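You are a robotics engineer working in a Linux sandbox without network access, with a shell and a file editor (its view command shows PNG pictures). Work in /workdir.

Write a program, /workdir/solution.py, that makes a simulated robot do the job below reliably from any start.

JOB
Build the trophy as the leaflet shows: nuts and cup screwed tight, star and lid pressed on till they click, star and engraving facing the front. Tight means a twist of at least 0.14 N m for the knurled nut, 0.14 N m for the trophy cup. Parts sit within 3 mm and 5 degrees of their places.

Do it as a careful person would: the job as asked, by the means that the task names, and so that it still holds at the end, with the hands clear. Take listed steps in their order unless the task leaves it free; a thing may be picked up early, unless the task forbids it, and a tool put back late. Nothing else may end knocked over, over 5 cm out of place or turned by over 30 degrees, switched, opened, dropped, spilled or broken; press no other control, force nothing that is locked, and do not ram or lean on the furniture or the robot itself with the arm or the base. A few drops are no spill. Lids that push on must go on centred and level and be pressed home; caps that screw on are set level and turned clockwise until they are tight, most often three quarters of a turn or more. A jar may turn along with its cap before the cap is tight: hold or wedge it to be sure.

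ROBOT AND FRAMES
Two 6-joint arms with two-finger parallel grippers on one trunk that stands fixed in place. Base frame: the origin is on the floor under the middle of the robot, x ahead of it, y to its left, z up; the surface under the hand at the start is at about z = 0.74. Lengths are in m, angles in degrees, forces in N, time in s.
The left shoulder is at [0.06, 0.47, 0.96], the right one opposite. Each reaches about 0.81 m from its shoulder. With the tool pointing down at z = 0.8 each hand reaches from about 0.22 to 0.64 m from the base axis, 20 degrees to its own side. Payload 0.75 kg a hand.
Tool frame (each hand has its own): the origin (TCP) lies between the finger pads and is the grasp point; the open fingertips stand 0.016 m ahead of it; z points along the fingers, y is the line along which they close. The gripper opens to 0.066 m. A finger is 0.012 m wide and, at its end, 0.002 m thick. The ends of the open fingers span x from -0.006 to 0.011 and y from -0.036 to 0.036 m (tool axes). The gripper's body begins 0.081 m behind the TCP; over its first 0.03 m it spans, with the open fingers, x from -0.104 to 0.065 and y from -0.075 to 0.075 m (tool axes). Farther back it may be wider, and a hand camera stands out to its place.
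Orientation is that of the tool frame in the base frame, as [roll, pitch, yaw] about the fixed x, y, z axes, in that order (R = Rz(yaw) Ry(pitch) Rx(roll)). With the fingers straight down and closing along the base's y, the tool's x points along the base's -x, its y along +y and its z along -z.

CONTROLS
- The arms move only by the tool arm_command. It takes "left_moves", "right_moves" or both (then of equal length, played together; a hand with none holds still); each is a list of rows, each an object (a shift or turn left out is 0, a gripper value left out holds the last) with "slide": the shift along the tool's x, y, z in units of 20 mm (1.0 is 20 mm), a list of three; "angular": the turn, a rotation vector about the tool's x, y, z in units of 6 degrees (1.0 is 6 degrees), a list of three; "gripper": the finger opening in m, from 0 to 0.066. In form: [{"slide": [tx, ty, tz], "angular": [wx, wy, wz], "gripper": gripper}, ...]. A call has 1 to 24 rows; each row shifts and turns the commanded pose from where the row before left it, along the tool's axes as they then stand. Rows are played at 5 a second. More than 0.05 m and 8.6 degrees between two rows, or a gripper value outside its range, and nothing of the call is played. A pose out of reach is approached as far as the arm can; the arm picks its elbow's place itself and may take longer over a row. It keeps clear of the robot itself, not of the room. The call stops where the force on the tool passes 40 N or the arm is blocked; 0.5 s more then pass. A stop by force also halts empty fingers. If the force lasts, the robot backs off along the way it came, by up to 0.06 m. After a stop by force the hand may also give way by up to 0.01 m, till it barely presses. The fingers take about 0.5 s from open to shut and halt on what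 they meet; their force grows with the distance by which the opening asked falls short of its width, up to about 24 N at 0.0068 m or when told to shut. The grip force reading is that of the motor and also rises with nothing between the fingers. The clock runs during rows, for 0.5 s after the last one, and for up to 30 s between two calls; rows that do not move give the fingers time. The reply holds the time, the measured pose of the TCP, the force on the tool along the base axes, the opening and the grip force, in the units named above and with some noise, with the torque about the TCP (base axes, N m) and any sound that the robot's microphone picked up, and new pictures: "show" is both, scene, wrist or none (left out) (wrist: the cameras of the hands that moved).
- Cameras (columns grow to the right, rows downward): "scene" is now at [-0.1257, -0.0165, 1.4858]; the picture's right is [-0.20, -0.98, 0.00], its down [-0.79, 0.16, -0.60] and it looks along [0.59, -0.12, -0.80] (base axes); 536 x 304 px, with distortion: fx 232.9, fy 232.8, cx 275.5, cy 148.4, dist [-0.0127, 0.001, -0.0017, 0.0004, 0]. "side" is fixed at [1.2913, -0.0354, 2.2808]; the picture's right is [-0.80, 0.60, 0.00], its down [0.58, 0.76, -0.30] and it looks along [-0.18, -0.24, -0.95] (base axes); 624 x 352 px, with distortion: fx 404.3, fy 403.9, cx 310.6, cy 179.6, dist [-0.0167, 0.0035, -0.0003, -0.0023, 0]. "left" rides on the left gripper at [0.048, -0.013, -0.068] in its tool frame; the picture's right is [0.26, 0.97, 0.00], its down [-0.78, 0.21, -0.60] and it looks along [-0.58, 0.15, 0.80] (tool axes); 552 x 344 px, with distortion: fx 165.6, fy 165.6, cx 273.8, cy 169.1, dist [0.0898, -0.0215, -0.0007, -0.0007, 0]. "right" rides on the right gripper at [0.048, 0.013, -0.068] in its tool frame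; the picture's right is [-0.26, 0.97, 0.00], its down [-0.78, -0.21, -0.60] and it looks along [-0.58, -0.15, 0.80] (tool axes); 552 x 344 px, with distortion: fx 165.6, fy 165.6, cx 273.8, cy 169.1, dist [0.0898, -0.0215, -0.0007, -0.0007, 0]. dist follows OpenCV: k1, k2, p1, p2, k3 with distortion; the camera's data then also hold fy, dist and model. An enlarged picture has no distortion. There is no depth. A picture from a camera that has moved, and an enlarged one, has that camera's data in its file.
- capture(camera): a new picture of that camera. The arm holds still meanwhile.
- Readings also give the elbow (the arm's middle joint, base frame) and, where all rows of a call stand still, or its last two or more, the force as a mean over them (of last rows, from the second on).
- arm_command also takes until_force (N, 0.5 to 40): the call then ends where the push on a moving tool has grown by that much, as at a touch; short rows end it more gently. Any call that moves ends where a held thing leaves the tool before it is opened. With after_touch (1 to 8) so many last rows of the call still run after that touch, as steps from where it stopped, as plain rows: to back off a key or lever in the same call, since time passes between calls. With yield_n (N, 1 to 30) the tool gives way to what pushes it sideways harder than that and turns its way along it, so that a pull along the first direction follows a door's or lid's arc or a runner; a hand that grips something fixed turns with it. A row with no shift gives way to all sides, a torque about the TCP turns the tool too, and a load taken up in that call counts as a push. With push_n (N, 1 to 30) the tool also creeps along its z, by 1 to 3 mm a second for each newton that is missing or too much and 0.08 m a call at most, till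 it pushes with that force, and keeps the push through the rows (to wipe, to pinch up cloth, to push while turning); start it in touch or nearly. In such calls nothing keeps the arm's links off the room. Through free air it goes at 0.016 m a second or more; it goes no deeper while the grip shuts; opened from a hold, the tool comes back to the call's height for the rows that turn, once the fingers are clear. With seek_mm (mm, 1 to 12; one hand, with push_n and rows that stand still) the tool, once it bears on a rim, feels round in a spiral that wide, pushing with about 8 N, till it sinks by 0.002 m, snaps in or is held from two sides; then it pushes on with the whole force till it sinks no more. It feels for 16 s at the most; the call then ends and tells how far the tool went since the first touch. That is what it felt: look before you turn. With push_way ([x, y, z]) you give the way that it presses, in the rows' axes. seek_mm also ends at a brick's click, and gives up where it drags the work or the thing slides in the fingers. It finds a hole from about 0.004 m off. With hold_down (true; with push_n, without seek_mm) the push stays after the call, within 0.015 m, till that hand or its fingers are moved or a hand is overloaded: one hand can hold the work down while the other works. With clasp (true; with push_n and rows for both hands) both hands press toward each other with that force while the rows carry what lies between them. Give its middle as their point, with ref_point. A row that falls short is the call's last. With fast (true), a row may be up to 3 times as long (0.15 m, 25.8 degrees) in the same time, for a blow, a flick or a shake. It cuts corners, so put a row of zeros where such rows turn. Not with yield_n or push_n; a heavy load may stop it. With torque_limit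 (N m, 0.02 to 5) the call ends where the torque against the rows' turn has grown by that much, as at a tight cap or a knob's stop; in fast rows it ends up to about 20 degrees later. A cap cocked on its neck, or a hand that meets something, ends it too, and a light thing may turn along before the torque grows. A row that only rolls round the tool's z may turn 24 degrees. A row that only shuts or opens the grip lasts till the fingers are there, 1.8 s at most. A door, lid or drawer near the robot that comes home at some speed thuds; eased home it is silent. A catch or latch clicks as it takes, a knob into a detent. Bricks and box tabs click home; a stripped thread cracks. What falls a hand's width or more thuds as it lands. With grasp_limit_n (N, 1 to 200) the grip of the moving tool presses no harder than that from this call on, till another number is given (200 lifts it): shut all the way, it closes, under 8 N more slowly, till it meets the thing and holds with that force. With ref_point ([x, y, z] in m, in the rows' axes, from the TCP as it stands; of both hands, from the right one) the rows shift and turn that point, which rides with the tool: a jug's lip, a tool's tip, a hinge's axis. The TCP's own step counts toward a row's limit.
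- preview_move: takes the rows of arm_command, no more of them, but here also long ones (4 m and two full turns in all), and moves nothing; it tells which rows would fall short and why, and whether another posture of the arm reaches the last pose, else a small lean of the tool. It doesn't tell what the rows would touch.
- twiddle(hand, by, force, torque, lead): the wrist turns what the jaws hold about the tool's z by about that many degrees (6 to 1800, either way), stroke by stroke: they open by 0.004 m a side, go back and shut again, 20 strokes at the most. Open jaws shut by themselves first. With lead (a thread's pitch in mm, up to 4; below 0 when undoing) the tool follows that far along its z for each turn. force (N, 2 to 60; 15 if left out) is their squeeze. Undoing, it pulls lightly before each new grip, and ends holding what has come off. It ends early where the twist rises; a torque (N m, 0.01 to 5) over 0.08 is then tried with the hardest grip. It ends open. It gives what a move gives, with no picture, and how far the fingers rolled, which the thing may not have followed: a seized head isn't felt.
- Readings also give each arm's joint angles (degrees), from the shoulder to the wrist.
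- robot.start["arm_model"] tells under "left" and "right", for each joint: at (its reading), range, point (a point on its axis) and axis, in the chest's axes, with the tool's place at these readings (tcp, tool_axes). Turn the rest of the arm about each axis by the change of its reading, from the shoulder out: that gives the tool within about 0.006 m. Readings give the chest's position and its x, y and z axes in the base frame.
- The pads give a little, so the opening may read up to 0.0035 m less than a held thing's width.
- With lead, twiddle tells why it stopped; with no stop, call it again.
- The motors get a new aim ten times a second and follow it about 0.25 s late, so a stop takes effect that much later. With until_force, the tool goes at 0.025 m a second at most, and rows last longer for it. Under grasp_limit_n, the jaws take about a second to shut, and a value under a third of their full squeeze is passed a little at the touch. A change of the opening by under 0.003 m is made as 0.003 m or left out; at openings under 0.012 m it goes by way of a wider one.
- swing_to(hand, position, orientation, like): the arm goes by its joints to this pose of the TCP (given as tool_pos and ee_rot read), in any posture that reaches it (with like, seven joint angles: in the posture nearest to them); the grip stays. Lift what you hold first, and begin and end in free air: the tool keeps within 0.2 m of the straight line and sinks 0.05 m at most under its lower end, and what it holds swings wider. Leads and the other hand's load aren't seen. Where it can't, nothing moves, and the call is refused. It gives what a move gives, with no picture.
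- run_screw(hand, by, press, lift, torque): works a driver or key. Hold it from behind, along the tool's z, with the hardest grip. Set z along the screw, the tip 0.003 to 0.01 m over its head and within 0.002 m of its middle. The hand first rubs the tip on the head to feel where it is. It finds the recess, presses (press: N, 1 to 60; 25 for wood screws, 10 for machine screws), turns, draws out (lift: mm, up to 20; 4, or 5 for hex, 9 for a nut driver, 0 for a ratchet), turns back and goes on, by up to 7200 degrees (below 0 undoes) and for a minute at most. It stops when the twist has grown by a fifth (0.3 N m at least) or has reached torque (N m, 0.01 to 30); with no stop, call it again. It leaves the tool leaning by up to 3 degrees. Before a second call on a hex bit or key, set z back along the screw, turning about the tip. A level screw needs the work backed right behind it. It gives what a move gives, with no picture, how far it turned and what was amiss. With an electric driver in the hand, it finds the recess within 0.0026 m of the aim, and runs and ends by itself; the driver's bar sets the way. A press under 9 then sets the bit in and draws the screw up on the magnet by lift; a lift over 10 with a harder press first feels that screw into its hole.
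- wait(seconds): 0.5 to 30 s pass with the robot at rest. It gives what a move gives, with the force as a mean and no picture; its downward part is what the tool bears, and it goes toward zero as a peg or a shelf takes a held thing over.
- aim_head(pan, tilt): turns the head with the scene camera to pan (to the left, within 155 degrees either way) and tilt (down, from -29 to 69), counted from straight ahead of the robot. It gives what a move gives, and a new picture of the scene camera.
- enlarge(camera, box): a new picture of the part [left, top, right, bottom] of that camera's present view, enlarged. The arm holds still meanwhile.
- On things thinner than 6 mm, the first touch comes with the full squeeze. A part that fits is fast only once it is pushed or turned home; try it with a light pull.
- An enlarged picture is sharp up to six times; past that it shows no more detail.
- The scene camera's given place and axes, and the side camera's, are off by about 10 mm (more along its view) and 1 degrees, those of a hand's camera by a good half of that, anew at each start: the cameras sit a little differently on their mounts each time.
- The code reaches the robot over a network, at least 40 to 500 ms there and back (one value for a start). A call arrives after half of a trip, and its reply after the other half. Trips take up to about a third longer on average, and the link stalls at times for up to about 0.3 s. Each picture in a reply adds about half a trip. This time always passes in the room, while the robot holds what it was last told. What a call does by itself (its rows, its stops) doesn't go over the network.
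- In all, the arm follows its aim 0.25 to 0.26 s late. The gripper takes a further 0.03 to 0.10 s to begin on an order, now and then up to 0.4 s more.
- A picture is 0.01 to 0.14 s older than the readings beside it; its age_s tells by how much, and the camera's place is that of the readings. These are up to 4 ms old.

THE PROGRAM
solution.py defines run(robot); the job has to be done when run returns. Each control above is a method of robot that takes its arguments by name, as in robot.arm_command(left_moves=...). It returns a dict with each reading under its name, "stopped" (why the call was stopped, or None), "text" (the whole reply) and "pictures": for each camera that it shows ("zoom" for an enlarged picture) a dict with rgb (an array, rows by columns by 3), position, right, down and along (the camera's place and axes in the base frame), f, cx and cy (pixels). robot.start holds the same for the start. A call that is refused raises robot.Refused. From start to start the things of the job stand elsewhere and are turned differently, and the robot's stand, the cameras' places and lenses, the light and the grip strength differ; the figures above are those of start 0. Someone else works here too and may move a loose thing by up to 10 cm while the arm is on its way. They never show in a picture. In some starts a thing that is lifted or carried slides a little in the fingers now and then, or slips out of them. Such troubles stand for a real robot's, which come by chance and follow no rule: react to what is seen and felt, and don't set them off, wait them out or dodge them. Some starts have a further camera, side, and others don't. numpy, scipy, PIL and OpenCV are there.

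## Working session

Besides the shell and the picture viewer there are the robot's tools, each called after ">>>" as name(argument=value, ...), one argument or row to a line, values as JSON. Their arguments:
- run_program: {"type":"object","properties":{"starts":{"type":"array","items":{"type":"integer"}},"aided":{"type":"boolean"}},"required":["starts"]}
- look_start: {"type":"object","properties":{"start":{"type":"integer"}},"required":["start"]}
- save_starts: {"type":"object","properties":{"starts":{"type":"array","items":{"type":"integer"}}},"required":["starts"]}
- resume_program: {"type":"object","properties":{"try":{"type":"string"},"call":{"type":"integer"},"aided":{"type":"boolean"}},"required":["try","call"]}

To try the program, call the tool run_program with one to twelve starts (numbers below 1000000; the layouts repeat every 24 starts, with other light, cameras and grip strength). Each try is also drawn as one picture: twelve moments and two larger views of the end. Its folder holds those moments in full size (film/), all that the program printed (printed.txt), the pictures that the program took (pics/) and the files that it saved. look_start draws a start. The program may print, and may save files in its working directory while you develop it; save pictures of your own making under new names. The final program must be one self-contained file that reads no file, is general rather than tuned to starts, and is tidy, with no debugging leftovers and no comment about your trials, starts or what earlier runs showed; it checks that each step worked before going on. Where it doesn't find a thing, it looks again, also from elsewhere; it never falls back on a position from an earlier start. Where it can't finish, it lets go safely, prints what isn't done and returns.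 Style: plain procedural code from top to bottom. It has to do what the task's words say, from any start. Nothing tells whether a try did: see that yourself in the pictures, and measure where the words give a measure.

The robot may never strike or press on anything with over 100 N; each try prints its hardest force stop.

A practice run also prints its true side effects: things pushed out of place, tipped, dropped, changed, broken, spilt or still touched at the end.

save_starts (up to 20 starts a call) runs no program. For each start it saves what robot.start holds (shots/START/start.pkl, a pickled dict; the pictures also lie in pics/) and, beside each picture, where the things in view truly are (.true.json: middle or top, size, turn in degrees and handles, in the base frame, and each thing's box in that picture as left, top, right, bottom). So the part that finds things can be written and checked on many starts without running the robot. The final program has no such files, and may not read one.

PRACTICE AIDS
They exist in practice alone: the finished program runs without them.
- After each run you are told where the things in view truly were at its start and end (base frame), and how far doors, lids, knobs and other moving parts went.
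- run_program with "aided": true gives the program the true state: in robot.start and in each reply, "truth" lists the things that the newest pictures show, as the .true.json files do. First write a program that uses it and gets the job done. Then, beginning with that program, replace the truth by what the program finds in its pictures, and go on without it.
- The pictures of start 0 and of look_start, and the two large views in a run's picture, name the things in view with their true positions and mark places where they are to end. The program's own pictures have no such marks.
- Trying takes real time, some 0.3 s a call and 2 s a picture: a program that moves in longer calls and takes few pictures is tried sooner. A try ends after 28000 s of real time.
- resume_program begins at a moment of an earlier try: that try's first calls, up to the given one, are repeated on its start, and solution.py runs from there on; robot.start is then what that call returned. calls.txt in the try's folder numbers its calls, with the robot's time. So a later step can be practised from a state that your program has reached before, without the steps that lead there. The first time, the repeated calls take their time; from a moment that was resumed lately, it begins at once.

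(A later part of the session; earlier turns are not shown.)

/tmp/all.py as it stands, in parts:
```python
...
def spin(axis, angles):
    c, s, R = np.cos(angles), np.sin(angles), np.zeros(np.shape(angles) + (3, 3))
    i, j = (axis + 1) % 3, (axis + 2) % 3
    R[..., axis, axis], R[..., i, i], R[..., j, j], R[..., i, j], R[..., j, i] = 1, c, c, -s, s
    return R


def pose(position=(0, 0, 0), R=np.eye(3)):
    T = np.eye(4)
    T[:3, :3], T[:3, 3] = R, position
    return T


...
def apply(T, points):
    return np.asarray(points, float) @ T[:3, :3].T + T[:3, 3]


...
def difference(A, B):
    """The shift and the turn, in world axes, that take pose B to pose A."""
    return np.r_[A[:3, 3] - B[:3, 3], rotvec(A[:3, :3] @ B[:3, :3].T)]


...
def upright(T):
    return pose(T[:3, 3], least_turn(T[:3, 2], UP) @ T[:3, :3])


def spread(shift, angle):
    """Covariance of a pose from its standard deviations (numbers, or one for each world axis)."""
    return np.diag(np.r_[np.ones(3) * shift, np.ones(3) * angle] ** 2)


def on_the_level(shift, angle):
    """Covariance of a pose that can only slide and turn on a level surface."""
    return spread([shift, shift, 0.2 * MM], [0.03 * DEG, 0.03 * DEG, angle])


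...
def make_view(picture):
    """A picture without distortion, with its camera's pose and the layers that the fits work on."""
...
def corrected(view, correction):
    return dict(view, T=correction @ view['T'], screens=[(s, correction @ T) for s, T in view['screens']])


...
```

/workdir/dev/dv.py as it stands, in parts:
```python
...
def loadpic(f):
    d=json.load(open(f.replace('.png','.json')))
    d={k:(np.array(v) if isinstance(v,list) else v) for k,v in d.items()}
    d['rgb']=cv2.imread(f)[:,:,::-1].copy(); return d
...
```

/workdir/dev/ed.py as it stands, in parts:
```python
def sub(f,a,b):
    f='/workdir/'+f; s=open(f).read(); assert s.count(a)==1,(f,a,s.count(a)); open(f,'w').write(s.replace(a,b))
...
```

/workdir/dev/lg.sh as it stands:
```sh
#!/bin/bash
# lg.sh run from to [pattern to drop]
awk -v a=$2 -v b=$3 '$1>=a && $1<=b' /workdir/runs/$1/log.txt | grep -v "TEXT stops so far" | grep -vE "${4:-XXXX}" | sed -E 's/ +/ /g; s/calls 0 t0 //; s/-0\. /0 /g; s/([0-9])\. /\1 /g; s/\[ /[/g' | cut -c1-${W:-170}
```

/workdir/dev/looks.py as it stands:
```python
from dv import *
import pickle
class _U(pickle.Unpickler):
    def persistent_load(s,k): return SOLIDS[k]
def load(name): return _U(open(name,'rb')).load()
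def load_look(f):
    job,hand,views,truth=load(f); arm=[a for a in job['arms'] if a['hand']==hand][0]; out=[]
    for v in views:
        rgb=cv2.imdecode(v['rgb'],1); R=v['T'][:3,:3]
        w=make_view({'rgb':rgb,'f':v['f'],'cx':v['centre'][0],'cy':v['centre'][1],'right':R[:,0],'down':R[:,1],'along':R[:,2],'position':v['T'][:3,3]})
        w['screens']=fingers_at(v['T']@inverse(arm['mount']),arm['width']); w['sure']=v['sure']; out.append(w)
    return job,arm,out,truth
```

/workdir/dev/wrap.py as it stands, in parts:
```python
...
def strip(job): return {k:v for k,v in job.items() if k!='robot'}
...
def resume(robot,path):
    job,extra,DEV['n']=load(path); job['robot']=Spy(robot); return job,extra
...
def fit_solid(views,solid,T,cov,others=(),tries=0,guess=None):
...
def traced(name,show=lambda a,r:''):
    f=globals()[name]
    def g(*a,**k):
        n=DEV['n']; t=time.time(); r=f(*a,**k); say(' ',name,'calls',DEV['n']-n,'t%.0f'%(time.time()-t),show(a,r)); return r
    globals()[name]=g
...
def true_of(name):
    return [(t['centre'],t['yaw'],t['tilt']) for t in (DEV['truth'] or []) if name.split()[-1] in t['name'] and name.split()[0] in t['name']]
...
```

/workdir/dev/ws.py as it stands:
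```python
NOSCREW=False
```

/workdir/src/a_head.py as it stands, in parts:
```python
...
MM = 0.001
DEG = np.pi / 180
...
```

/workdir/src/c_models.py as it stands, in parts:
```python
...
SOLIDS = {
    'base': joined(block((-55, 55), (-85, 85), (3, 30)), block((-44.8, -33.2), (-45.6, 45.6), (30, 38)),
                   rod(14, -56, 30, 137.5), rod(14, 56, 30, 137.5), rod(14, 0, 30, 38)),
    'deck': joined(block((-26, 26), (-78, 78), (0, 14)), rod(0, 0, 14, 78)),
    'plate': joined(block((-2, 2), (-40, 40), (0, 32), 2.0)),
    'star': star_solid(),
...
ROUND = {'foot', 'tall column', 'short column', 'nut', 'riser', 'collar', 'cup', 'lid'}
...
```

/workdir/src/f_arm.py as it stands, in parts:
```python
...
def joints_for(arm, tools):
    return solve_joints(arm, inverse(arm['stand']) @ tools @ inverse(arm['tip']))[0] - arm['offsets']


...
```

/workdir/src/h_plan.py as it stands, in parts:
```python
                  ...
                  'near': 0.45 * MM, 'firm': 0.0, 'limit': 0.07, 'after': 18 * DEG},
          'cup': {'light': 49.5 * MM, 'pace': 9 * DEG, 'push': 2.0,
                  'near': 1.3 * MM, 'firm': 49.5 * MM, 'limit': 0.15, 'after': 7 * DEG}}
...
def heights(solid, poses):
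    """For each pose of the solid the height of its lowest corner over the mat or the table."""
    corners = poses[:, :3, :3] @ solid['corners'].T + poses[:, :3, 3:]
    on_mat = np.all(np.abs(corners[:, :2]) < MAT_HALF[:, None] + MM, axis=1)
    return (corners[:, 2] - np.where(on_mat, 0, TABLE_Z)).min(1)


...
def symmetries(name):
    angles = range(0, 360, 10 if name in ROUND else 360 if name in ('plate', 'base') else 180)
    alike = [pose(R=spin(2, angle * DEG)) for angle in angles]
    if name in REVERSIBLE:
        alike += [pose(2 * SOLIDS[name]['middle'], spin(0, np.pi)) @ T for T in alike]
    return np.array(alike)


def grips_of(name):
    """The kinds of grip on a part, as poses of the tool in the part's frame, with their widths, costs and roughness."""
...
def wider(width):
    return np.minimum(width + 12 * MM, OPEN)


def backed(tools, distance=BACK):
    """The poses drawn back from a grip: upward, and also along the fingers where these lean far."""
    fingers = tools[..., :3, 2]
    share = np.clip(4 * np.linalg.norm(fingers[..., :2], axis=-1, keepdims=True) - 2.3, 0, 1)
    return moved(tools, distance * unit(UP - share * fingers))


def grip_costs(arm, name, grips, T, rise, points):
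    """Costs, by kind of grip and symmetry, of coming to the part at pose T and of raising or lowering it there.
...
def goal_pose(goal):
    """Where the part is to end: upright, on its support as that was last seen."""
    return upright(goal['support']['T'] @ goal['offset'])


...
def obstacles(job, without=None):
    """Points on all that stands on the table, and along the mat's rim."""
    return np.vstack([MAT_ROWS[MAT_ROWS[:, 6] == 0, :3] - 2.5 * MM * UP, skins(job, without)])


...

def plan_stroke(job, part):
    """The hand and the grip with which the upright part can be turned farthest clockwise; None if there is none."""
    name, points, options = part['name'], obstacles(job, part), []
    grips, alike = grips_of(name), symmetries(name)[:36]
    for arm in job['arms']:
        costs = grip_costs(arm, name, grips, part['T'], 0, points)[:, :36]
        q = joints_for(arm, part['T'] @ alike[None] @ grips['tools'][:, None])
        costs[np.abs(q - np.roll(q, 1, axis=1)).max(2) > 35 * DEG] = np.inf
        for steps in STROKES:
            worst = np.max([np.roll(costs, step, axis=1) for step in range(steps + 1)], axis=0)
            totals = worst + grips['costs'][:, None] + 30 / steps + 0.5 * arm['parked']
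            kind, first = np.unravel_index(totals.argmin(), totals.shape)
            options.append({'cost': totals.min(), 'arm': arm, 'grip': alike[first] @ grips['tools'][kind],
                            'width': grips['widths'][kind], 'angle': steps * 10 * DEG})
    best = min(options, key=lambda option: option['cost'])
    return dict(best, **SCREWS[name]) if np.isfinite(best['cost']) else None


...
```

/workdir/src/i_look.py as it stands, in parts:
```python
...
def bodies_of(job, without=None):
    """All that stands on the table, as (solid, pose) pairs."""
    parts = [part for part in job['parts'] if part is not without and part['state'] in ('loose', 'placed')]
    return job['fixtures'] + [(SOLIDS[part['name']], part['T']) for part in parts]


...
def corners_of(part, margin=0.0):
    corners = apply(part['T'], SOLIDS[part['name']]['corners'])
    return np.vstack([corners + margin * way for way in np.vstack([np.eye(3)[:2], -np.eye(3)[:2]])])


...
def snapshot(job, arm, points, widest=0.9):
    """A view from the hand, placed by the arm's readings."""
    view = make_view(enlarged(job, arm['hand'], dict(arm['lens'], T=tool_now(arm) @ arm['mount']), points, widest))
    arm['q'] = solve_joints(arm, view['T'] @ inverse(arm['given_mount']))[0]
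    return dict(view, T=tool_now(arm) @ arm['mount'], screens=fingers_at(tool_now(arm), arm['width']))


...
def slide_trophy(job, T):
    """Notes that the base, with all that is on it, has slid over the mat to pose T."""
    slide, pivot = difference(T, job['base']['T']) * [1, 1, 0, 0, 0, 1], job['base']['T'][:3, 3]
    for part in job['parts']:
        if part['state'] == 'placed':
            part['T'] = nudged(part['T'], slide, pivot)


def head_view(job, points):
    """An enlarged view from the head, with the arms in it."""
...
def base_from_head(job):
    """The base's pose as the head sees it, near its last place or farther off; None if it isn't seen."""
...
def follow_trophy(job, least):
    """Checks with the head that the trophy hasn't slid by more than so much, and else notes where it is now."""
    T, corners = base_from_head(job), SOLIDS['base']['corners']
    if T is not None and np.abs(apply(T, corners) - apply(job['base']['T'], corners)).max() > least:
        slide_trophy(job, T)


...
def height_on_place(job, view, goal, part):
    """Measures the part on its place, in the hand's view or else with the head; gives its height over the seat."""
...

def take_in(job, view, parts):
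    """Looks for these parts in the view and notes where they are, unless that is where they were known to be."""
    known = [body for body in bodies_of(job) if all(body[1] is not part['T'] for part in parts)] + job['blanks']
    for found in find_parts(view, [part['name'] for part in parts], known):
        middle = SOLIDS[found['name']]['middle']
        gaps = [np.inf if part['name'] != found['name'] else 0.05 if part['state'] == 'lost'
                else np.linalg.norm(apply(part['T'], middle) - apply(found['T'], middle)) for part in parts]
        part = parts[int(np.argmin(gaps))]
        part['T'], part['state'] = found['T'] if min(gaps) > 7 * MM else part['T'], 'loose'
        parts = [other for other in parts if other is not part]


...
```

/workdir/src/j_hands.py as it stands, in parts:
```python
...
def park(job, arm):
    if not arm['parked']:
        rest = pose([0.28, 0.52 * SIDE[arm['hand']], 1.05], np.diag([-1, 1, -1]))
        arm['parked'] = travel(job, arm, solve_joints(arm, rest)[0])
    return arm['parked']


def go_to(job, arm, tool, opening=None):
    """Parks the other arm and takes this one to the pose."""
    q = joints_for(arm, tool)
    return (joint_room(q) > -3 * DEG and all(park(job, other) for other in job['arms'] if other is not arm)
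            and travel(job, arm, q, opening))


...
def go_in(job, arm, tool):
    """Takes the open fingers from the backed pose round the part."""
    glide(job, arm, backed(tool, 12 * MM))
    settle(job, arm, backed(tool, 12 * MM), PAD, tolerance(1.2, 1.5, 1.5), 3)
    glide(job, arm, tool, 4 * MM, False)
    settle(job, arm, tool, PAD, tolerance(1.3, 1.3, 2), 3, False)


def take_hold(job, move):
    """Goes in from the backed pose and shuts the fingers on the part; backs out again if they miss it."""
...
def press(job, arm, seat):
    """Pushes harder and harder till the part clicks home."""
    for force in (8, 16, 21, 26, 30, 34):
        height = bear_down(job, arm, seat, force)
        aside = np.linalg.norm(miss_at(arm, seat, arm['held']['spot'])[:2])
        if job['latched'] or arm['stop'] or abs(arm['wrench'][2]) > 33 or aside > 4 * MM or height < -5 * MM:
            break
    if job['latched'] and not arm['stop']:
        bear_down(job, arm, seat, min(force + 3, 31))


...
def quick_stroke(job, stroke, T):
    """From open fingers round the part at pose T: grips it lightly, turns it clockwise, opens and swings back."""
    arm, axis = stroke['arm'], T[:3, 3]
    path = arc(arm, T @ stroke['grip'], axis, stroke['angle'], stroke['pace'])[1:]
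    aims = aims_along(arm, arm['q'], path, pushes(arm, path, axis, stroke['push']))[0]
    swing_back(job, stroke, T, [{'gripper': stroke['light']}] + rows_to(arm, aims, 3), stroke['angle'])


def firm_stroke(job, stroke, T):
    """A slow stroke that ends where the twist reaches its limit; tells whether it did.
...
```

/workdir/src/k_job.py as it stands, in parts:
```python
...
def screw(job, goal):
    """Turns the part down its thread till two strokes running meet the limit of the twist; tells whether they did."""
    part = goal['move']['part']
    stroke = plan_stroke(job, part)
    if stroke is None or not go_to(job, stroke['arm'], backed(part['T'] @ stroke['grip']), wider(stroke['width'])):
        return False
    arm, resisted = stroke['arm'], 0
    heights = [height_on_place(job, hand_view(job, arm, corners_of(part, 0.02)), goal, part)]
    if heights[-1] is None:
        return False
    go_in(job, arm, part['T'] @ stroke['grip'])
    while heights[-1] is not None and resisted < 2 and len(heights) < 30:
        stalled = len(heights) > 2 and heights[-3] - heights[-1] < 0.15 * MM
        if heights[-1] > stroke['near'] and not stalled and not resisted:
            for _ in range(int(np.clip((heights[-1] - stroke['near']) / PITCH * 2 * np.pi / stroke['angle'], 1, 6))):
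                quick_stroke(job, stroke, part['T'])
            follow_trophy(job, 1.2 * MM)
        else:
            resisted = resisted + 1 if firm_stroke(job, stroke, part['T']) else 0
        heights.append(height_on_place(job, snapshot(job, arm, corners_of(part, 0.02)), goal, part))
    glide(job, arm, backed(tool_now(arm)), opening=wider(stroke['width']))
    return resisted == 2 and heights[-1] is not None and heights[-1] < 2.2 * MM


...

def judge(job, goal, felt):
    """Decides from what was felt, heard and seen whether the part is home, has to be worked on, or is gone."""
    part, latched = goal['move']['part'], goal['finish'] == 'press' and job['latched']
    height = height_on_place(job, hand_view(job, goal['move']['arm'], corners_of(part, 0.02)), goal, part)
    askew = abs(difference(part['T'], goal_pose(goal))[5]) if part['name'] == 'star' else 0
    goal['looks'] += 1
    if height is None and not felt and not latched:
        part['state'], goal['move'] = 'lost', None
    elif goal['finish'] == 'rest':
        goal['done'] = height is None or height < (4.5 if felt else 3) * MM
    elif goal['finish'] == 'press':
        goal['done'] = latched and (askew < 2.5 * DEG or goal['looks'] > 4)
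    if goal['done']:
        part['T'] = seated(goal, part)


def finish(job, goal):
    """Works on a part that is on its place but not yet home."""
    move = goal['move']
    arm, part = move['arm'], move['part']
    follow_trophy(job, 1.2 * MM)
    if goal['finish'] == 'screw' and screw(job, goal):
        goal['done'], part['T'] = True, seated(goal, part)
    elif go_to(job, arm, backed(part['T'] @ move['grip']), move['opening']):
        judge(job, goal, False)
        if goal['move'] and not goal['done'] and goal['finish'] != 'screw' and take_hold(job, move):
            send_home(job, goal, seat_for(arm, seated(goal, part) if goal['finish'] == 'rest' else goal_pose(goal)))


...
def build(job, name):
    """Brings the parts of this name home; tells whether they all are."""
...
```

```bash
cd /workdir; cat > dev/t_star.py <<'EOF'
import sys; sys.path.insert(0,'/workdir/dev')
from looks import *
import re
def yaw(T): return np.degrees(np.arctan2(T[1,0],T[0,0]))
for run in sys.argv[1:]:
    d='runs/'+run
    st=sorted(glob.glob(d+'/state_*before_foot.pkl'))[0]; job,_,n0=load(st)
    n1=load(sorted(glob.glob(d+'/state_*before_plate.pkl'))[0])[2]
    star=[p for p in job['parts'] if p['name']=='star'][0]; base=job['base']
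    print(run,'known rel yaw %.1f'%((yaw(star['T'])-yaw(base['T'])+90)%180-90),[l.split('TRUE')[1].strip() for l in open(d+'/log.txt') if 'height_on_place' in l and ' star ' in l][-1:],[l.split('TRUE')[1].strip() for l in open(d+'/log.txt') if 'base_from_head calls' in l and int(l.split()[0])>n0][:1])
    calls=[l for l in open(d+'/calls.txt')]
    for f in sorted(glob.glob(d+'/pics/*_zoom.png')):
        p=loadpic(f)
        if p['position'][2]<1.4: continue
        k=int(os.path.basename(f).split('_')[0])
        if not n0-8<=k<=n1+5: continue
        v=corrected(make_view(p),job['head']['correction'])
        if v['f']<900: continue
        fb=fit_solid([v],SOLIDS['base'],base['T'],on_the_level(2*MM,.6*DEG),[(SOLIDS['star'],star['T'])],400)
        T0=fb['T']@pose([.014,0,.030])
        out=[]
        for y0 in (-5,0,5):
            fs=fit_solid([v],SOLIDS['star'],T0@pose(R=spin(2,y0*DEG)),spread([.7*MM,.7*MM,.7*MM],np.array([.3,.3,8])*DEG),[(SOLIDS['base'],fb['T'])],500)
            out.append('%.1f'%(yaw(fs['T'])-yaw(fb['T'])))
        print('  ',k,'f%d'%v['f'],'base sh%.2f'%fb['share'],'star sh%.2f n%d'%(fs['share'],fs['count']),out,'sd %.2f'%(fs['covariance'][5,5]**.5/DEG))
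EOF
./py dev/t_star.py 036_start53 036_start57 033_start24 033_start36 032_start1 032_start11 031_start1 031_start19; head -5 runs/036_start53/calls.txt
```

```text
036_start53 known rel yaw 0.8 ['[]'] ['[]']
   93 f1282 base sh0.56 star sh0.48 n290 ['-2.5', '-2.2', '-1.9'] sd 0.88
   107 f1282 base sh0.60 star sh0.84 n292 ['2.5', '2.8', '2.7'] sd 0.64
   135 f1282 base sh0.84 star sh0.86 n292 ['3.0', '3.1', '3.0'] sd 0.62
   164 f1282 base sh0.83 star sh0.86 n292 ['3.0', '3.1', '3.1'] sd 0.62
036_start57 known rel yaw -1.3 ['[]'] ['[]']
   153 f1040 base sh0.94 star sh0.00 n0 ['-5.0', '0.0', '5.0'] sd 8.00
   154 f1042 base sh0.89 star sh0.09 n292 ['-12.0', '1.7', '3.2'] sd 2.18
   155 f1044 base sh0.96 star sh0.00 n0 ['-5.0', '0.0', '5.0'] sd 8.00
   156 f1266 base sh0.86 star sh0.09 n291 ['-11.9', '-10.9', '12.1'] sd 1.65
   167 f1266 base sh0.87 star sh0.08 n291 ['-12.1', '-11.6', '11.6'] sd 1.59
   198 f1266 base sh0.87 star sh0.86 n291 ['-1.1', '-1.0', '-0.9'] sd 0.66
   228 f1266 base sh0.57 star sh0.45 n291 ['-2.1', '-1.9', '-1.8'] sd 0.76
   261 f1266 base sh0.85 star sh0.88 n291 ['-1.0', '-0.9', '-0.8'] sd 0.66
033_start24 known rel yaw 0.3 ['[]'] ['[]']
   101 f1092 base sh0.84 star sh0.06 n282 ['-5.8', '4.5', '6.0'] sd 2.49
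   130 f1092 base sh0.74 star sh0.84 n291 ['-0.0', '0.2', '0.3'] sd 0.87
   162 f1092 base sh0.86 star sh0.85 n292 ['-0.1', '0.1', '0.3'] sd 0.90
   186 f1092 base sh0.84 star sh0.84 n291 ['-0.1', '0.1', '0.0'] sd 0.86
033_start36 known rel yaw -0.4 ['[]'] ['[]']
   84 f1192 base sh0.87 star sh0.11 n291 ['-1.1', '-0.8', '-0.6'] sd 1.08
   116 f1192 base sh0.55 star sh0.81 n291 ['-0.5', '-0.4', '-0.2'] sd 0.84
   142 f1192 base sh0.86 star sh0.89 n291 ['-0.6', '-0.5', '-0.3'] sd 0.66
   170 f1192 base sh0.84 star sh0.89 n291 ['-0.9', '-0.7', '-0.7'] sd 0.67
032_start1 known rel yaw -0.6 ['[([0.524, -0.115, 0.813], 89.0, 0)]'] ['[([0.51, -0.115, 0.821], -90.0, 0)]']
   137 f1270 base sh0.56 star sh0.61 n290 ['-0.2', '-0.1', '0.0'] sd 0.70
   163 f1270 base sh0.60 star sh0.86 n290 ['0.2', '0.2', '0.3'] sd 0.64
   193 f1270 base sh0.49 star sh0.91 n290 ['-0.1', '-0.0', '0.1'] sd 0.63
   222 f1270 base sh0.80 star sh0.91 n290 ['-0.3', '-0.1', '-0.1'] sd 0.63
032_start11 known rel yaw -0.4 ['[([0.522, -0.014, 0.813], 93.0, 0)]'] ['[]']
   184 f1289 base sh0.84 star sh0.08 n290 ['-0.4', '-0.2', '0.1'] sd 1.04
   215 f987 base sh0.00 star sh0.00 n0 ['-5.0', '0.0', '5.0'] sd 8.00
   216 f994 base sh0.85 star sh0.93 n51 ['3.5', '8.5', '13.5'] sd 5.12
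   217 f987 base sh0.00 star sh0.00 n0 ['-5.0', '0.0', '5.0'] sd 8.00
   218 f995 base sh0.90 star sh0.00 n0 ['-5.0', '-0.0', '5.0'] sd 8.00
   219 f998 base sh0.86 star sh0.81 n291 ['-1.2', '-1.2', '-0.9'] sd 0.85
   220 f994 base sh0.89 star sh0.00 n0 ['-5.0', '0.0', '5.0'] sd 8.00
   221 f1289 base sh0.84 star sh0.81 n291 ['-1.2', '-0.6', '1.7'] sd 0.77
   231 f1289 base sh0.83 star sh0.83 n290 ['-1.5', '-1.2', '-0.6'] sd 0.74
   249 f987 base sh0.00 star sh0.00 n0 ['-5.0', '0.0', '5.0'] sd 8.00
   250 f994 base sh0.84 star sh0.95 n52 ['-13.0', '-8.0', '-3.0'] sd 4.96
   251 f987 base sh0.00 star sh0.00 n0 ['-5.0', '0.0', '5.0'] sd 8.00
   252 f995 base sh0.91 star sh0.00 n0 ['-5.0', '0.0', '5.0'] sd 8.00
   253 f998 base sh0.85 star sh0.82 n290 ['-1.4', '-1.1', '-0.1'] sd 0.96
   254 f994 base sh0.87 star sh0.00 n0 ['-5.0', '0.0', '5.0'] sd 8.00
   255 f1289 base sh0.83 star sh0.83 n290 ['-1.3', '-0.9', '-0.7'] sd 0.69
   264 f1289 base sh0.72 star sh0.81 n290 ['-0.9', '-0.7', '0.2'] sd 0.75
   291 f1289 base sh0.80 star sh0.84 n290 ['-1.4', '-1.4', '0.7'] sd 0.76
031_start1 known rel yaw 0.7 ['[([0.524, -0.115, 0.814], 95.0, 0)]'] ['[([0.51, -0.115, 0.821], -90.0, 0)]']
   105 f1258 base sh0.84 star sh0.07 n274 ['-4.4', '4.4', '4.9'] sd 1.58
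   134 f1258 base sh0.59 star sh0.88 n273 ['5.3', '5.5', '5.6'] sd 0.62
   163 f1258 base sh0.47 star sh0.92 n273 ['5.1', '5.2', '5.3'] sd 0.61
   198 f1258 base sh0.76 star sh0.93 n273 ['5.1', '5.2', '5.2'] sd 0.60
   283 f1258 base sh0.72 star sh0.93 n274 ['5.6', '5.6', '5.7'] sd 0.63
   302 f1258 base sh0.71 star sh0.92 n273 ['5.4', '5.4', '5.6'] sd 0.61
   325 f1258 base sh0.70 star sh0.92 n273 ['5.6', '5.6', '5.7'] sd 0.62
   348 f1258 base sh0.70 star sh0.92 n273 ['5.6', '5.6', '5.7'] sd 0.62
   366 f1258 base sh0.70 star sh0.92 n273 ['5.4', '5.5', '5.6'] sd 0.62
   388 f1258 base sh0.71 star sh0.94 n273 ['5.2', '5.3', '5.4'] sd 0.59
   411 f1258 base sh0.71 star sh0.94 n272 ['5.2', '5.2', '5.3'] sd 0.59
   433 f1258 base sh0.71 star sh0.93 n272 ['5.3', '5.3', '5.4'] sd 0.59
   455 f1258 base sh0.71 star sh0.93 n273 ['4.6', '4.7', '4.7'] sd 0.62
   472 f1258 base sh0.71 star sh0.93 n273 ['4.6', '4.7', '4.7'] sd 0.63
031_start19 known rel yaw -1.7 ['[([0.517, -0.01, 0.813], 84.0, 0)]'] ['[]']
   303 f1050 base sh0.89 star sh0.12 n292 ['-0.9', '-0.8', '-0.6'] sd 1.07
   345 f987 base sh0.00 star sh0.00 n0 ['-5.0', '0.0', '5.0'] sd 8.00
   346 f999 base sh0.89 star sh0.95 n63 ['-3.9', '1.1', '6.1'] sd 7.82
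   347 f986 base sh0.00 star sh0.00 n0 ['-5.0', '0.0', '5.0'] sd 8.00
   348 f991 base sh0.93 star sh0.00 n0 ['-5.0', '0.0', '5.0'] sd 8.00
   349 f1003 base sh0.90 star sh0.89 n290 ['-4.0', '-3.6', '-3.3'] sd 0.79
   350 f990 base sh0.94 star sh0.00 n0 ['-5.0', '0.0', '5.0'] sd 8.00
   351 f1050 base sh0.89 star sh0.90 n290 ['-3.4', '-3.5', '-2.6'] sd 0.74
   362 f1050 base sh0.89 star sh0.89 n290 ['-3.7', '-3.6', '-3.2'] sd 0.75
   385 f1050 base sh0.87 star sh0.90 n290 ['-3.2', '-3.4', '-3.3'] sd 0.72
   414 f1050 base sh0.86 star sh0.90 n290 ['-3.6', '-3.1', '-3.4'] sd 0.70
1 0.8 s swing_to
2 1.7 s swing_to
3 6.9 s arm_command
4 11.2 s arm_command
5 12.3 s aim_head
```

```bash
cd /workdir; for r in 031_start1 031_start19 032_start1 032_start11 033_start24 033_start36 036_start53 036_start57; do echo == $r; grep -E "== star|fit measure_held star|set_grip.*0.0 -> 2[3-7]" runs/$r/log.txt | awk '$1<320' | sed -E 's/ +/ /g; s/calls [0-9]+ t[0-9]+//; s/ q\[[^]]*\]//g; s/fit measure_held star//; s/ at \[.*//' | awk '/plan_move/{print;next} /set_grip/{print;next} {k++; if (k%3!=2) print}' | cut -d' ' -f2,5- | cut -c1-120 | head -24; done
```

```text
== 031_start1
53 plan_move  == star right 11.7 h9 az43 ln42 -> az-55 ln40 RELAY [-119. -400.] t100 rough0
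62 set_grip  0.0 -> 24.2
66  sh0.85 n214 su2 moved [-0.7 0.2 0.1 -0.5 0.3 0.4]
66  sh0.77 n213 su0 moved [-0.1 0. -0. 0. 0.1 0. ]
77 plan_move  == star right 4.7 h9 az-51 ln47 -> az18 ln56 UP 
86 set_grip  0.0 -> 24.3
92  sh0.60 n215 su6 moved [-1.9 -0.6 0.7 -0.4 0.4 0.4]
92  sh0.59 n215 su2 moved [-1.8 -0.3 0.3 -0.5 0.4 0.1]
== 031_start19
139 set_grip  0.0 -> 25.0
155 set_grip  0.0 -> 24.9
159  sh0.89 n221 su1 moved [-0.1 -0.7 0.6 0.2 0.1 0.4]
159  sh0.82 n220 su1 moved [ 0. -0.6 0.3 0.3 -0. -0. ]
237 plan_move  == star left 9.6 h8 az-89 ln35 UP -> az-120 ln36 UP RELAY [-250. 359.] t100 rough0
246 set_grip  0.0 -> 24.9
249  sh0.92 n223 su4 moved [ 0.3 -0.6 1.5 0.3 -0. -0.8]
249  sh0.69 n220 su0 moved [-0.1 -0.3 -0. 0. -0. -0.1]
255 plan_move  == star left 5.9 h9 az-100 ln47 -> az-21 ln56 UP 
262 set_grip  0.0 -> 24.3
268  sh0.84 n213 su10 moved [-0.9 0. 1.5 1.1 -0. -1.3]
268  sh0.60 n214 su0 moved [-0.1 -0. 0.1 0.2 0.2 -0. ]
271  sh0.84 n213 su10 moved [-0.7 0. 1.3 0.9 -0.2 -1.4]
271  sh0.64 n214 su0 moved [-0.1 0. 0.2 0.2 0.3 -0. ]
== 032_start1
49 set_grip  0.0 -> 24.3
61 plan_move  == star right 12.1 h9 az44 ln41 -> az94 ln40 RELAY [-160. -149.] t100 rough0
69 set_grip  0.0 -> 24.2
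73  sh0.91 n216 su1 moved [ 0.5 0.3 -0.7 -0.2 -0. 0.3]
73  sh0.81 n214 su1 moved [ 0.3 -0.1 -0.4 0. -0.1 0.1]
82 plan_move  == star right 4.7 h9 az99 ln47 -> az18 ln56 UP 
90 set_grip  0.0 -> 24.2
96  sh0.88 n216 su2 moved [-0.2 -0. 1.3 -0.1 -0.1 -0.2]
96  sh0.79 n215 su1 moved [ 0.3 0.2 0.6 -0.3 0.4 0.2]
99  sh0.88 n217 su1 moved [-0.4 -0.2 0.7 0.2 -0.4 -0.3]
99  sh0.84 n216 su0 moved [-0. 0. 0.2 0. 0.1 -0.7]
106  sh0.87 n217 su1 moved [-0.4 -0.2 0.5 0.5 -0.1 0.8]
106  sh0.83 n216 su0 moved [-0.1 -0.1 0.1 -0. 0.1 -0.2]
121 set_grip  0.0 -> 24.2
123  sh0.87 n218 su5 moved [ 1.9 0.8 0.9 -0. 0.9 0.6]
123  sh0.85 n218 su3 moved [ 1.8 0.7 0.9 -0.3 1. 0.3]
== 032_start11
106 plan_move  == star left 14.9 h6 az-47 ln37 UP -> az77 ln35 UP RELAY [-119. 400.] t100 rough1
118  sh0.22 n108 su0 moved [ 0. -0. -0.1 0.3 0.2 -0.2]
130 plan_move  == star left 11.5 h8 az4 ln17 UP -> az30 ln20 UP RELAY [-119. 400.] t100 rough0
135 set_grip  0.0 -> 24.8
138  sh0.94 n273 su3 moved [ 0.9 0.7 0.4 -0.3 -0.3 -0.9]
138  sh0.94 n273 su0 moved [ 0.9 0.7 0.4 -0.2 -0.2 -0.9]
145 plan_move  == star left 4.8 h9 az45 ln54 -> az-14 ln48 UP 
152 set_grip  0.0 -> 24.3
159  sh0.80 n196 su4 moved [-1.1 0.2 -1. -0.4 0.6 -0.6]
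159  sh0.80 n197 su0 moved [-1.1 0.2 -1. -0.4 0.7 -0.6]
167  sh0.81 n197 su0 moved [ 0. 0.1 0.4 0.1 0.2 -0.8]
167  sh0.81 n197 su0 moved [-0. -0. -0. -0. 0.1 0. ]
== 033_start24
59 plan_move  == star right 14.6 h10 az28 ln24 -> az-48 ln24 RELAY [-205. -140.] t100 rough0
67 set_grip  0.0 -> 24.4
70  sh0.87 n220 su3 moved [-0.3 0.6 0.5 -0.8 -1.1 -0.6]
70  sh0.71 n212 su0 moved [ 0. 0.1 0.1 -0.4 -0. -0.1]
77 plan_move  == star right 5.2 h10 az-17 ln54 -> az18 ln48 UP 
82 set_grip  0.0 -> 24.4
88  sh0.88 n209 su1 moved [-1.1 -0.3 0. -0.1 -0.1 0.4]
88  sh0.86 n209 su2 moved [-1. -0.3 -0.1 -0.1 -0.2 0.4]
94  sh0.88 n209 su0 moved [-0.2 -0.1 0.1 -0. 0.2 -0.1]
94  sh0.88 n209 su0 moved [-0.1 -0.1 0.1 -0. 0.1 -0.1]
== 033_start36
41 plan_move  == star left 10.8 h8 az-51 ln5 -> az119 ln3 RELAY [-220. 359.] t100 rough0
48 set_grip  0.0 -> 25.0
52  sh0.89 n242 su1 moved [ 0.1 -0.4 0.5 -0.2 0. 0.4]
52  sh0.84 n240 su0 moved [ 0.1 -0.2 0.2 0.5 -0.3 0.1]
58 plan_move  == star left 4.5 h10 az-77 ln50 -> az18 ln52 UP 
67 set_grip  0.0 -> 24.3
73  sh0.87 n221 su2 moved [-1.1 -0.4 -0.4 -0.1 -0. -0.5]
73  sh0.80 n221 su2 moved [-1. -0.3 -0.4 0.1 -0.4 -0.3]
80  sh0.86 n221 su0 moved [-0.2 -0.1 -0. -0.2 0.6 0. ]
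80  sh0.86 n221 su0 moved [-0.2 -0.1 -0. -0.1 0.4 0.1]
== 036_start53
41 plan_move  == star left 6.8 h10 az-77 ln39 UP -> az18 ln64 
52 set_grip  0.0 -> 24.9
58  sh0.89 n233 su14 moved [-1.6 0.7 0. -1.7 -0.3 7.8]
58  sh0.62 n225 su0 moved [-0.5 0.3 0.2 -0.3 -0.4 -0.1]
61  sh0.91 n233 su0 moved [-0.3 -0.1 -0. -0.2 0. 0.2]
61  sh0.91 n233 su0 moved [-0.1 -0. 0.1 -0. -0.1 0.2]
68  sh0.88 n196 su0 moved [ 0.3 0.2 0.3 -0.1 0.2 0.6]
68  sh0.88 n196 su0 moved [ 0.1 0.1 0.2 -0.1 0.2 0.4]
== 036_start57
41 plan_move  == star left 10.9 h8 az0 ln49 UP -> az59 ln32 UP RELAY [-220. 411.] t100 rough0
52 set_grip  0.0 -> 24.9
55  sh0.82 n305 su9 moved [ 0.6 -0.1 0.7 5.8 7.9 2.7]
55  sh0.64 n284 su0 moved [ 0.3 -0.2 0.2 0.3 0.4 0.4]
61 plan_move  == star left 4.9 h10 az83 ln47 -> az-17 ln56 UP 
70 set_grip  0.0 -> 24.3
77  sh0.51 n219 su4 moved [-1. -0. 0.3 0.6 1.2 -0. ]
77  sh0.54 n218 su1 moved [-0.7 -0.1 0.2 0.3 0.2 -2.5]
81  sh0.88 n220 su0 moved [ 0.1 0.4 -0.1 0.1 -0. -0.2]
81  sh0.87 n220 su0 moved [ 0. 0.2 0. 0. 0.2 -0. ]
98 plan_move  == star left 6.4 h10 az84 ln47 -> az-17 ln56 UP 
106 set_grip  0.0 -> 24.5
112  sh0.61 n213 su20 moved [-2.5 1.2 -2.6 -0.2 1.3 5.2]
112  sh0.68 n215 su3 moved [-2.2 0.8 -2. 0.5 2.2 -0.9]
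115  sh0.89 n219 su0 moved [ 0.1 0.5 -0.1 0.2 0. -0.2]
115  sh0.87 n218 su0 moved [ 0. 0.2 0. 0. 0.2 -0. ]
132 plan_move  == star left 7.8 h10 az80 ln54 -> az-17 ln48 UP 
140 set_grip  0.0 -> 24.2
146  sh0.45 n198 su15 moved [-2.6 1.5 -1.9 -0.7 -0.4 6.8]
146  sh0.73 n199 su4 moved [-3. 1.1 -1.1 -0.3 0.1 -0.7]
153  sh0.84 n200 su1 moved [ 0.2 -0.2 -0.6 0.7 1.1 -0.9]
153  sh0.74 n198 su0 moved [ 0. -0.1 0.1 0.2 0.4 -1. ]
```

```bash
cd /workdir; W=170 dev/lg.sh 036_start57 70 80 "TEXT|glide|settle|steer"; W=170 dev/lg.sh 036_start57 108 113 "TEXT|glide|settle|steer"; W=170 dev/lg.sh 036_start57 142 150 "TEXT|glide|settle|steer"; cat > dev/mo.py <<'EOF'
import sys,cv2,numpy as np
fs=sys.argv[2:]; cols=int(sys.argv[1]); ims=[cv2.imread(f) for f in fs]
h=max(i.shape[0] for i in ims); w=max(i.shape[1] for i in ims); r=-(-len(ims)//cols)
M=np.zeros((h*r,w*cols,3),'u1')
for k,i in enumerate(ims): M[k//cols*h:k//cols*h+i.shape[0],k%cols*w:k%cols*w+i.shape[1]]=i
cv2.imwrite('/tmp/m.png',M)
EOF
ls runs/036_start57/o_0{077,112,146,153}*; ./py dev/mo.py 2 $(ls runs/036_start57/o_0{077,112,146,153}*)
```

```text
 70 149 226 set_grip calls 1 t3 0.0 -> 24.3
 70 149 226 take_hold calls 6 t21 -> True
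 71 151 231 pick calls 10 t35 -> True
 72 151 232 fit base_from_head base sh0.87 n718 su0 moved [0 0 -0.1 0 0 0 ] at [-144.8 0.4 -0.3] tilt 0.0 t0.1
 72 151 232 base_from_head calls 1 t1 base [-144.8 0.4] yaw 0.0 (known [-144.8 0.3] 0.0) TRUE []
 75 166 258 travel calls 3 t27 left True left [-1.5 -0.7 -0.5 0.1 -0.1 -0.4] drift [-0.7 0 0.5]
 77 166 260 reg sh0.79 n551 su2 corr [0.6 -0.4 0.1 0.2 0 0.1] sd [0.03 0.06 0.08] tries 100 t0.1
 77 166 260 fit measure_held star sh0.51 n219 su4 moved [-1 0 0.3 0.6 1.2 0 ] at [-133 0.5 49.7] tilt 1.4 t0.0
 77 166 261 fit measure_held star sh0.82 n220 su1 moved [-1.8 0.3 0.6 1.3 3.1 -1.4] at [-134.9 1.2 50.1] tilt 3.4 t0.1
 77 166 261 fit measure_held star sh0.54 n218 su1 moved [-0.7 -0.1 0.2 0.3 0.2 -2.5] at [-132.2 0.2 49.6] tilt 0.7 t0.0
 77 166 261 has_room -> False
 77 166 261 thread_on calls 5 t29 -> False
 77 166 262 has_room -> True
 80 182 288 travel calls 3 t26 left True left [0.7 0.2 0.5 -0.1 0 0.3] drift [-0.8 0 0.5]
 108 223 365 fit base_from_head base sh0.87 n718 su1 moved [0.1 0 -0.1 0 0 0 ] at [-144.7 0.4 -0.3] tilt 0.0 t0.0
 108 223 365 base_from_head calls 1 t1 base [-144.7 0.4] yaw 0.0 (known [-144.8 0.3] 0.0) TRUE []
 110 235 384 travel calls 2 t20 left True left [-0.1 -0.6 1 0.1 0 -0.2] drift [-0.9 0.5 0.2]
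 112 235 387 reg sh0.78 n551 su1 corr [-0.3 0.1 -0.1 0.1 -0.2 0 ] sd [0.03 0.06 0.08] tries 100 t0.1
 112 235 387 fit measure_held star sh0.61 n213 su20 moved [-2.5 1.2 -2.6 -0.2 1.3 5.2] at [-133.9 2.1 47.9] tilt 1.1 t0.0
 112 235 387 fit measure_held star sh0.84 n218 su1 moved [-1.6 0.4 -3.4 0.9 3.3 -1.4] at [-134 1.9 47.2] tilt 3.3 t0.1
 112 235 387 fit measure_held star sh0.68 n215 su3 moved [-2.2 0.8 -2 0.5 2.2 -0.9] at [-134 2.1 48.5] tilt 2.1 t0.0
 112 235 387 has_room -> False
 112 235 387 thread_on calls 4 t22 -> False
 112 235 388 has_room -> True
 142 308 542 fit base_from_head base sh0.86 n718 su1 moved [0 0 -0.1 0 0 0 ] at [-144.8 0.3 -0.3] tilt 0.0 t0.0
 142 308 542 base_from_head calls 1 t1 base [-144.8 0.3] yaw -0.0 (known [-144.8 0.3] 0.0) TRUE []
 144 320 572 travel calls 2 t30 left True left [0.2 -2 2.6 -0.2 -0.4 -0.4] drift [-0.5 0.3 0.1]
 146 320 574 reg sh0.78 n495 su4 corr [0.8 0.1 -0.1 0.1 0 0.2] sd [0.03 0.08 0.08] tries 100 t0.1
 146 320 575 fit measure_held star sh0.45 n198 su15 moved [-2.6 1.5 -1.9 -0.7 -0.4 6.8] at [-132 0.6 50.1] tilt 1.1 t0.0
 146 320 575 fit measure_held star sh0.82 n199 su1 moved [-2.6 0.8 -2.8 0 1.2 -0.7] at [-133 0.2 49.2] tilt 0.7 t0.1
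 146 320 575 fit measure_held star sh0.73 n199 su4 moved [-3 1.1 -1.1 -0.3 0.1 -0.7] at [-132.8 0.4 50.8] tilt 0.4 t0.0
 146 320 575 has_room -> True
runs/036_start57/o_0077_013.jpg
runs/036_start57/o_0112_017.jpg
runs/036_start57/o_0146_021.jpg
runs/036_start57/o_0146_022.jpg
runs/036_start57/o_0153_023.jpg
```

View /tmp/m.png

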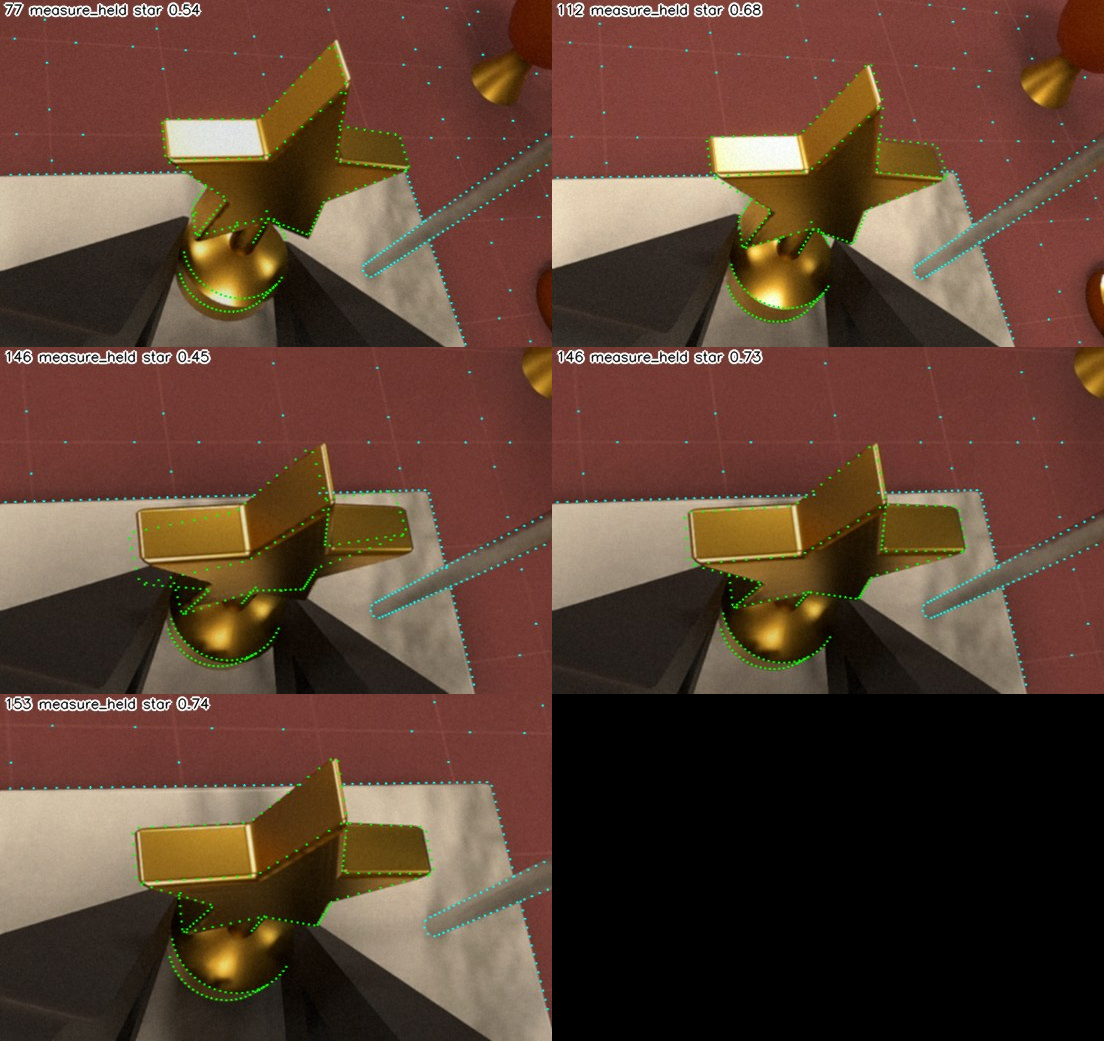

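```bash
cd /workdir; cp -r src src_bak_6; cat dev/ed.py; cat > /tmp/e.py <<'EOF'
import sys; sys.path.insert(0,'/workdir/dev')
from ed import *
sub('src/h_plan.py',"'pace': 9 * DEG, 'push': 2.0,","'pace': 7.5 * DEG, 'push': 2.0,")
sub('src/h_plan.py','''    """The hand and the grip with which the upright part can be turned farthest clockwise; None if there is none."""
    name, points, options = part['name'], obstacles(job, part), []
    grips, alike = grips_of(name), symmetries(name)[:36]
    for arm in job['arms']:
        costs = grip_costs(arm, name, grips, part['T'], 0, points)[:, :36]
        q = joints_for(arm, part['T'] @ alike[None] @ grips['tools'][:, None])
''','''    """The hand and the grip with which the upright part can be turned farthest clockwise; None if there is none."""
    name, points, options = part['name'], obstacles(job, part), []
    grips, alike = grips_of(name), symmetries(name)[:36]
    for arm in job['arms']:
        costs = grip_costs(arm, name, grips, axis_of(part), 0, points)[:, :36]
        q = joints_for(arm, axis_of(part) @ alike[None] @ grips['tools'][:, None])
''')
sub('src/h_plan.py','''def plan_stroke(job, part):''','''def axis_of(part):
    return pose(part['T'][:3, 3])


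def plan_stroke(job, part):''')
sub('src/i_look.py','''    """Checks with the head that the trophy hasn't slid by more than so much, and else notes where it is now."""
    T, corners = base_from_head(job), SOLIDS['base']['corners']
    if T is not None and np.abs(apply(T, corners) - apply(job['base']['T'], corners)).max() > least:
        slide_trophy(job, T)
''','''    """Checks with the head whether the trophy has slid by more than so much, and if so notes where it is now."""
    T, corners = base_from_head(job), SOLIDS['base']['corners']
    slid = T is not None and np.abs(apply(T, corners) - apply(job['base']['T'], corners)).max() > least
    if slid:
        slide_trophy(job, T)
    return slid
''')
sub('src/i_look.py','''def take_in(job, view, parts):''','''def heading_on_place(job, goal, part):
    """Measures with the head by how much the part is turned from its place on the base; None if it isn't seen."""
    follow_trophy(job, 0)
    doubt = spread([0.7 * MM, 0.7 * MM, MM], np.array([0.3, 0.3, 8]) * DEG)
    view = head_view(job, corners_of(part, 0.02))
    fit = fit_solid([view], SOLIDS[part['name']], goal_pose(goal), doubt, bodies_of(job, part), 1000)
    if fit['share'] < 0.6 or fit['count'] < 150:
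        return None
    part['T'] = upright(fit['T'])
    return difference(part['T'], goal_pose(goal))[5]


def take_in(job, view, parts):''')
sub('src/j_hands.py','''    if job['latched'] and not arm['stop']:
''','''    if job['latched'] and not arm['stop'] and height > 0:
''')
sub('src/k_job.py','''    if stroke is None or not go_to(job, stroke['arm'], backed(part['T'] @ stroke['grip']), wider(stroke['width'])):
        return False
    arm, resisted = stroke['arm'], 0
''','''    if stroke is None or not go_to(job, stroke['arm'], backed(axis_of(part) @ stroke['grip']), wider(stroke['width'])):
        return False
    arm, start, resisted = stroke['arm'], part['T'], 0
''')
sub('src/k_job.py','''    go_in(job, arm, part['T'] @ stroke['grip'])
    while heights[-1] is not None and resisted < 2 and len(heights) < 30:
''','''    go_in(job, arm, axis_of(part) @ stroke['grip'])
    while heights[-1] is not None and resisted < 2 and len(heights) < 36:
''')
sub('src/k_job.py','''2 * np.pi / stroke['angle'], 1, 6))):
                quick_stroke(job, stroke, part['T'])
            follow_trophy(job, 1.2 * MM)
        else:
            resisted = resisted + 1 if firm_stroke(job, stroke, part['T']) else 0
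        heights.append(height_on_place(job, snapshot(job, arm, corners_of(part, 0.02)), goal, part))
''','''2 * np.pi / stroke['angle'], 1, 4))):
                quick_stroke(job, stroke, axis_of(part))
        else:
            resisted = resisted + 1 if firm_stroke(job, stroke, axis_of(part)) else 0
        if follow_trophy(job, 1.2 * MM):
            stroke['pace'] = max(0.7 * stroke['pace'], 4 * DEG)
        heights.append(height_on_place(job, snapshot(job, arm, corners_of(part, 0.02)), goal, part))
        if not resisted and np.linalg.norm((part['T'] - start)[:2, 3]) > 8 * MM:
            break
''')
sub('src/k_job.py','''    askew = abs(difference(part['T'], goal_pose(goal))[5]) if part['name'] == 'star' else 0
    goal['looks'] += 1
''','''    goal['looks'] += 1
''')
sub('src/k_job.py','''        goal['done'] = latched and (askew < 2.5 * DEG or goal['looks'] > 4)
''','''        goal['done'] = latched and (part['name'] in ROUND or faces_front(job, goal))
''')
sub('src/k_job.py','''def judge(job, goal, felt):''','''def faces_front(job, goal):
    """Takes the arm out of the head's view and tells whether the part stands true; in the end near enough will do."""
    park(job, goal['move']['arm'])
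    askew = heading_on_place(job, goal, goal['move']['part'])
    return goal['looks'] > 8 or askew is not None and abs(askew) < (2 if goal['looks'] < 5 else 3.5) * DEG


def judge(job, goal, felt):''')
sub('src/k_job.py','''        if goal['move'] and not goal['done'] and goal['finish'] != 'screw' and take_hold(job, move):
''','''        if (goal['move'] and not goal['done'] and goal['finish'] != 'screw'
                and go_to(job, arm, backed(part['T'] @ move['grip'])) and take_hold(job, move)):
''')
EOF
./py /tmp/e.py
cat >> dev/wrap.py <<'EOF'
traced('heading_on_place',lambda a,r:'%s TRUE %s %s'%(r if r is None else round(r/DEG,1),true_of('star'),true_of('base')))
EOF
cat > dev/x_star.py <<'EOF'
@guarded
def run(robot):
    job,_=resume(robot,'/workdir/runs/036_start53/state_0078_before_foot.pkl')
    job['goals'][0]['done']=False
    build(job,'star')
    print(open('log.txt').read().count('pop'))
EOF
./mk.sh dev/ws.py dev/x_star.py; sed -n 76,80p runs/036_start53/calls.txt
```

```text
def sub(f,a,b):
    f='/workdir/'+f; s=open(f).read(); assert s.count(a)==1,(f,a,s.count(a)); open(f,'w').write(s.replace(a,b))
def put(f,name,text):
    """replace top-level function `name` by text"""
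    import re
    f='/workdir/'+f; s=open(f).read(); a=s.index('def %s('%name); m=re.search(r'\n\n\n(?=\S)|\n\n\n$',s[a:]); b=a+m.end() if m else len(s)
    open(f,'w').write(s[:a]+(text.strip('\n')+'\n\n\n' if text else '')+s[b:])
def add(f,text):
    f='/workdir/'+f; s=open(f).read().rstrip('\n'); open(f,'w').write(s+'\n\n\n'+text.strip('\n')+'\n\n\n')
2423 solution.py
76 134.3 s enlarge
77 136.3 s arm_command
78 136.4 s enlarge
79 149.8 s arm_command
80 153.8 s arm_command
```

>>> resume_program(
  try="036_start53",
  call=78,
  aided=true,
)

```text
start 53: the program ran to its end; ended at 198 s after 33 calls; force stops 0; side effects: none; picture: runs/037_start53/film.png
truly, at the start (base frame, m): wide column foot middle [0.317, -0.042, 0.746], turned -88.0 degrees; tall column middle [0.657, -0.096, 0.787], turned 42.0 degrees; wide column foot middle [0.516, -0.129, 0.758], turned -21.0 degrees; tall column middle [0.644, -0.362, 0.787], turned -109.0 degrees; upper deck middle [0.64, 0.325, 0.799], turned -90.0 degrees; small riser middle [0.499, -0.286, 0.759], turned 38.0 degrees; short column middle [0.434, -0.134, 0.768], turned -85.0 degrees; flat collar middle [0.332, -0.166, 0.744], turned -133.0 degrees; engraved plate middle [0.545, 0.335, 0.768], turned -90.0 degrees; knurled nut middle [0.453, 0.243, 0.758], turned -143.0 degrees; knurled nut middle [0.45, -0.215, 0.758], turned -90.0 degrees; star ornament middle [0.565, 0.236, 0.761], turned -147.0 degrees; trophy cup middle [0.645, -0.165, 0.785], turned -90.0 degrees; trophy lid middle [0.645, -0.275, 0.771], turned -90.0 degrees; trophy base middle [0.51, 0.035, 0.821], turned -90.0 degrees
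truly, at the end (base frame, m): wide column foot middle [0.317, -0.042, 0.746], turned -88.0 degrees; tall column middle [0.657, -0.096, 0.787], turned 42.0 degrees; wide column foot middle [0.516, -0.129, 0.758], turned -21.0 degrees; tall column middle [0.644, -0.362, 0.787], turned -110.0 degrees; upper deck middle [0.64, 0.325, 0.799], turned -90.0 degrees; small riser middle [0.499, -0.286, 0.759], turned 37.0 degrees; short column middle [0.434, -0.134, 0.768], turned -85.0 degrees; flat collar middle [0.332, -0.166, 0.744], turned -133.0 degrees; engraved plate middle [0.545, 0.335, 0.768], turned -90.0 degrees; knurled nut middle [0.453, 0.243, 0.758], turned -143.0 degrees; knurled nut middle [0.45, -0.215, 0.758], turned -90.0 degrees; star ornament middle [0.524, 0.035, 0.813], turned 93.0 degrees; trophy cup middle [0.645, -0.165, 0.785], turned -90.0 degrees; trophy lid middle [0.645, -0.275, 0.771], turned -90.0 degrees
0
```

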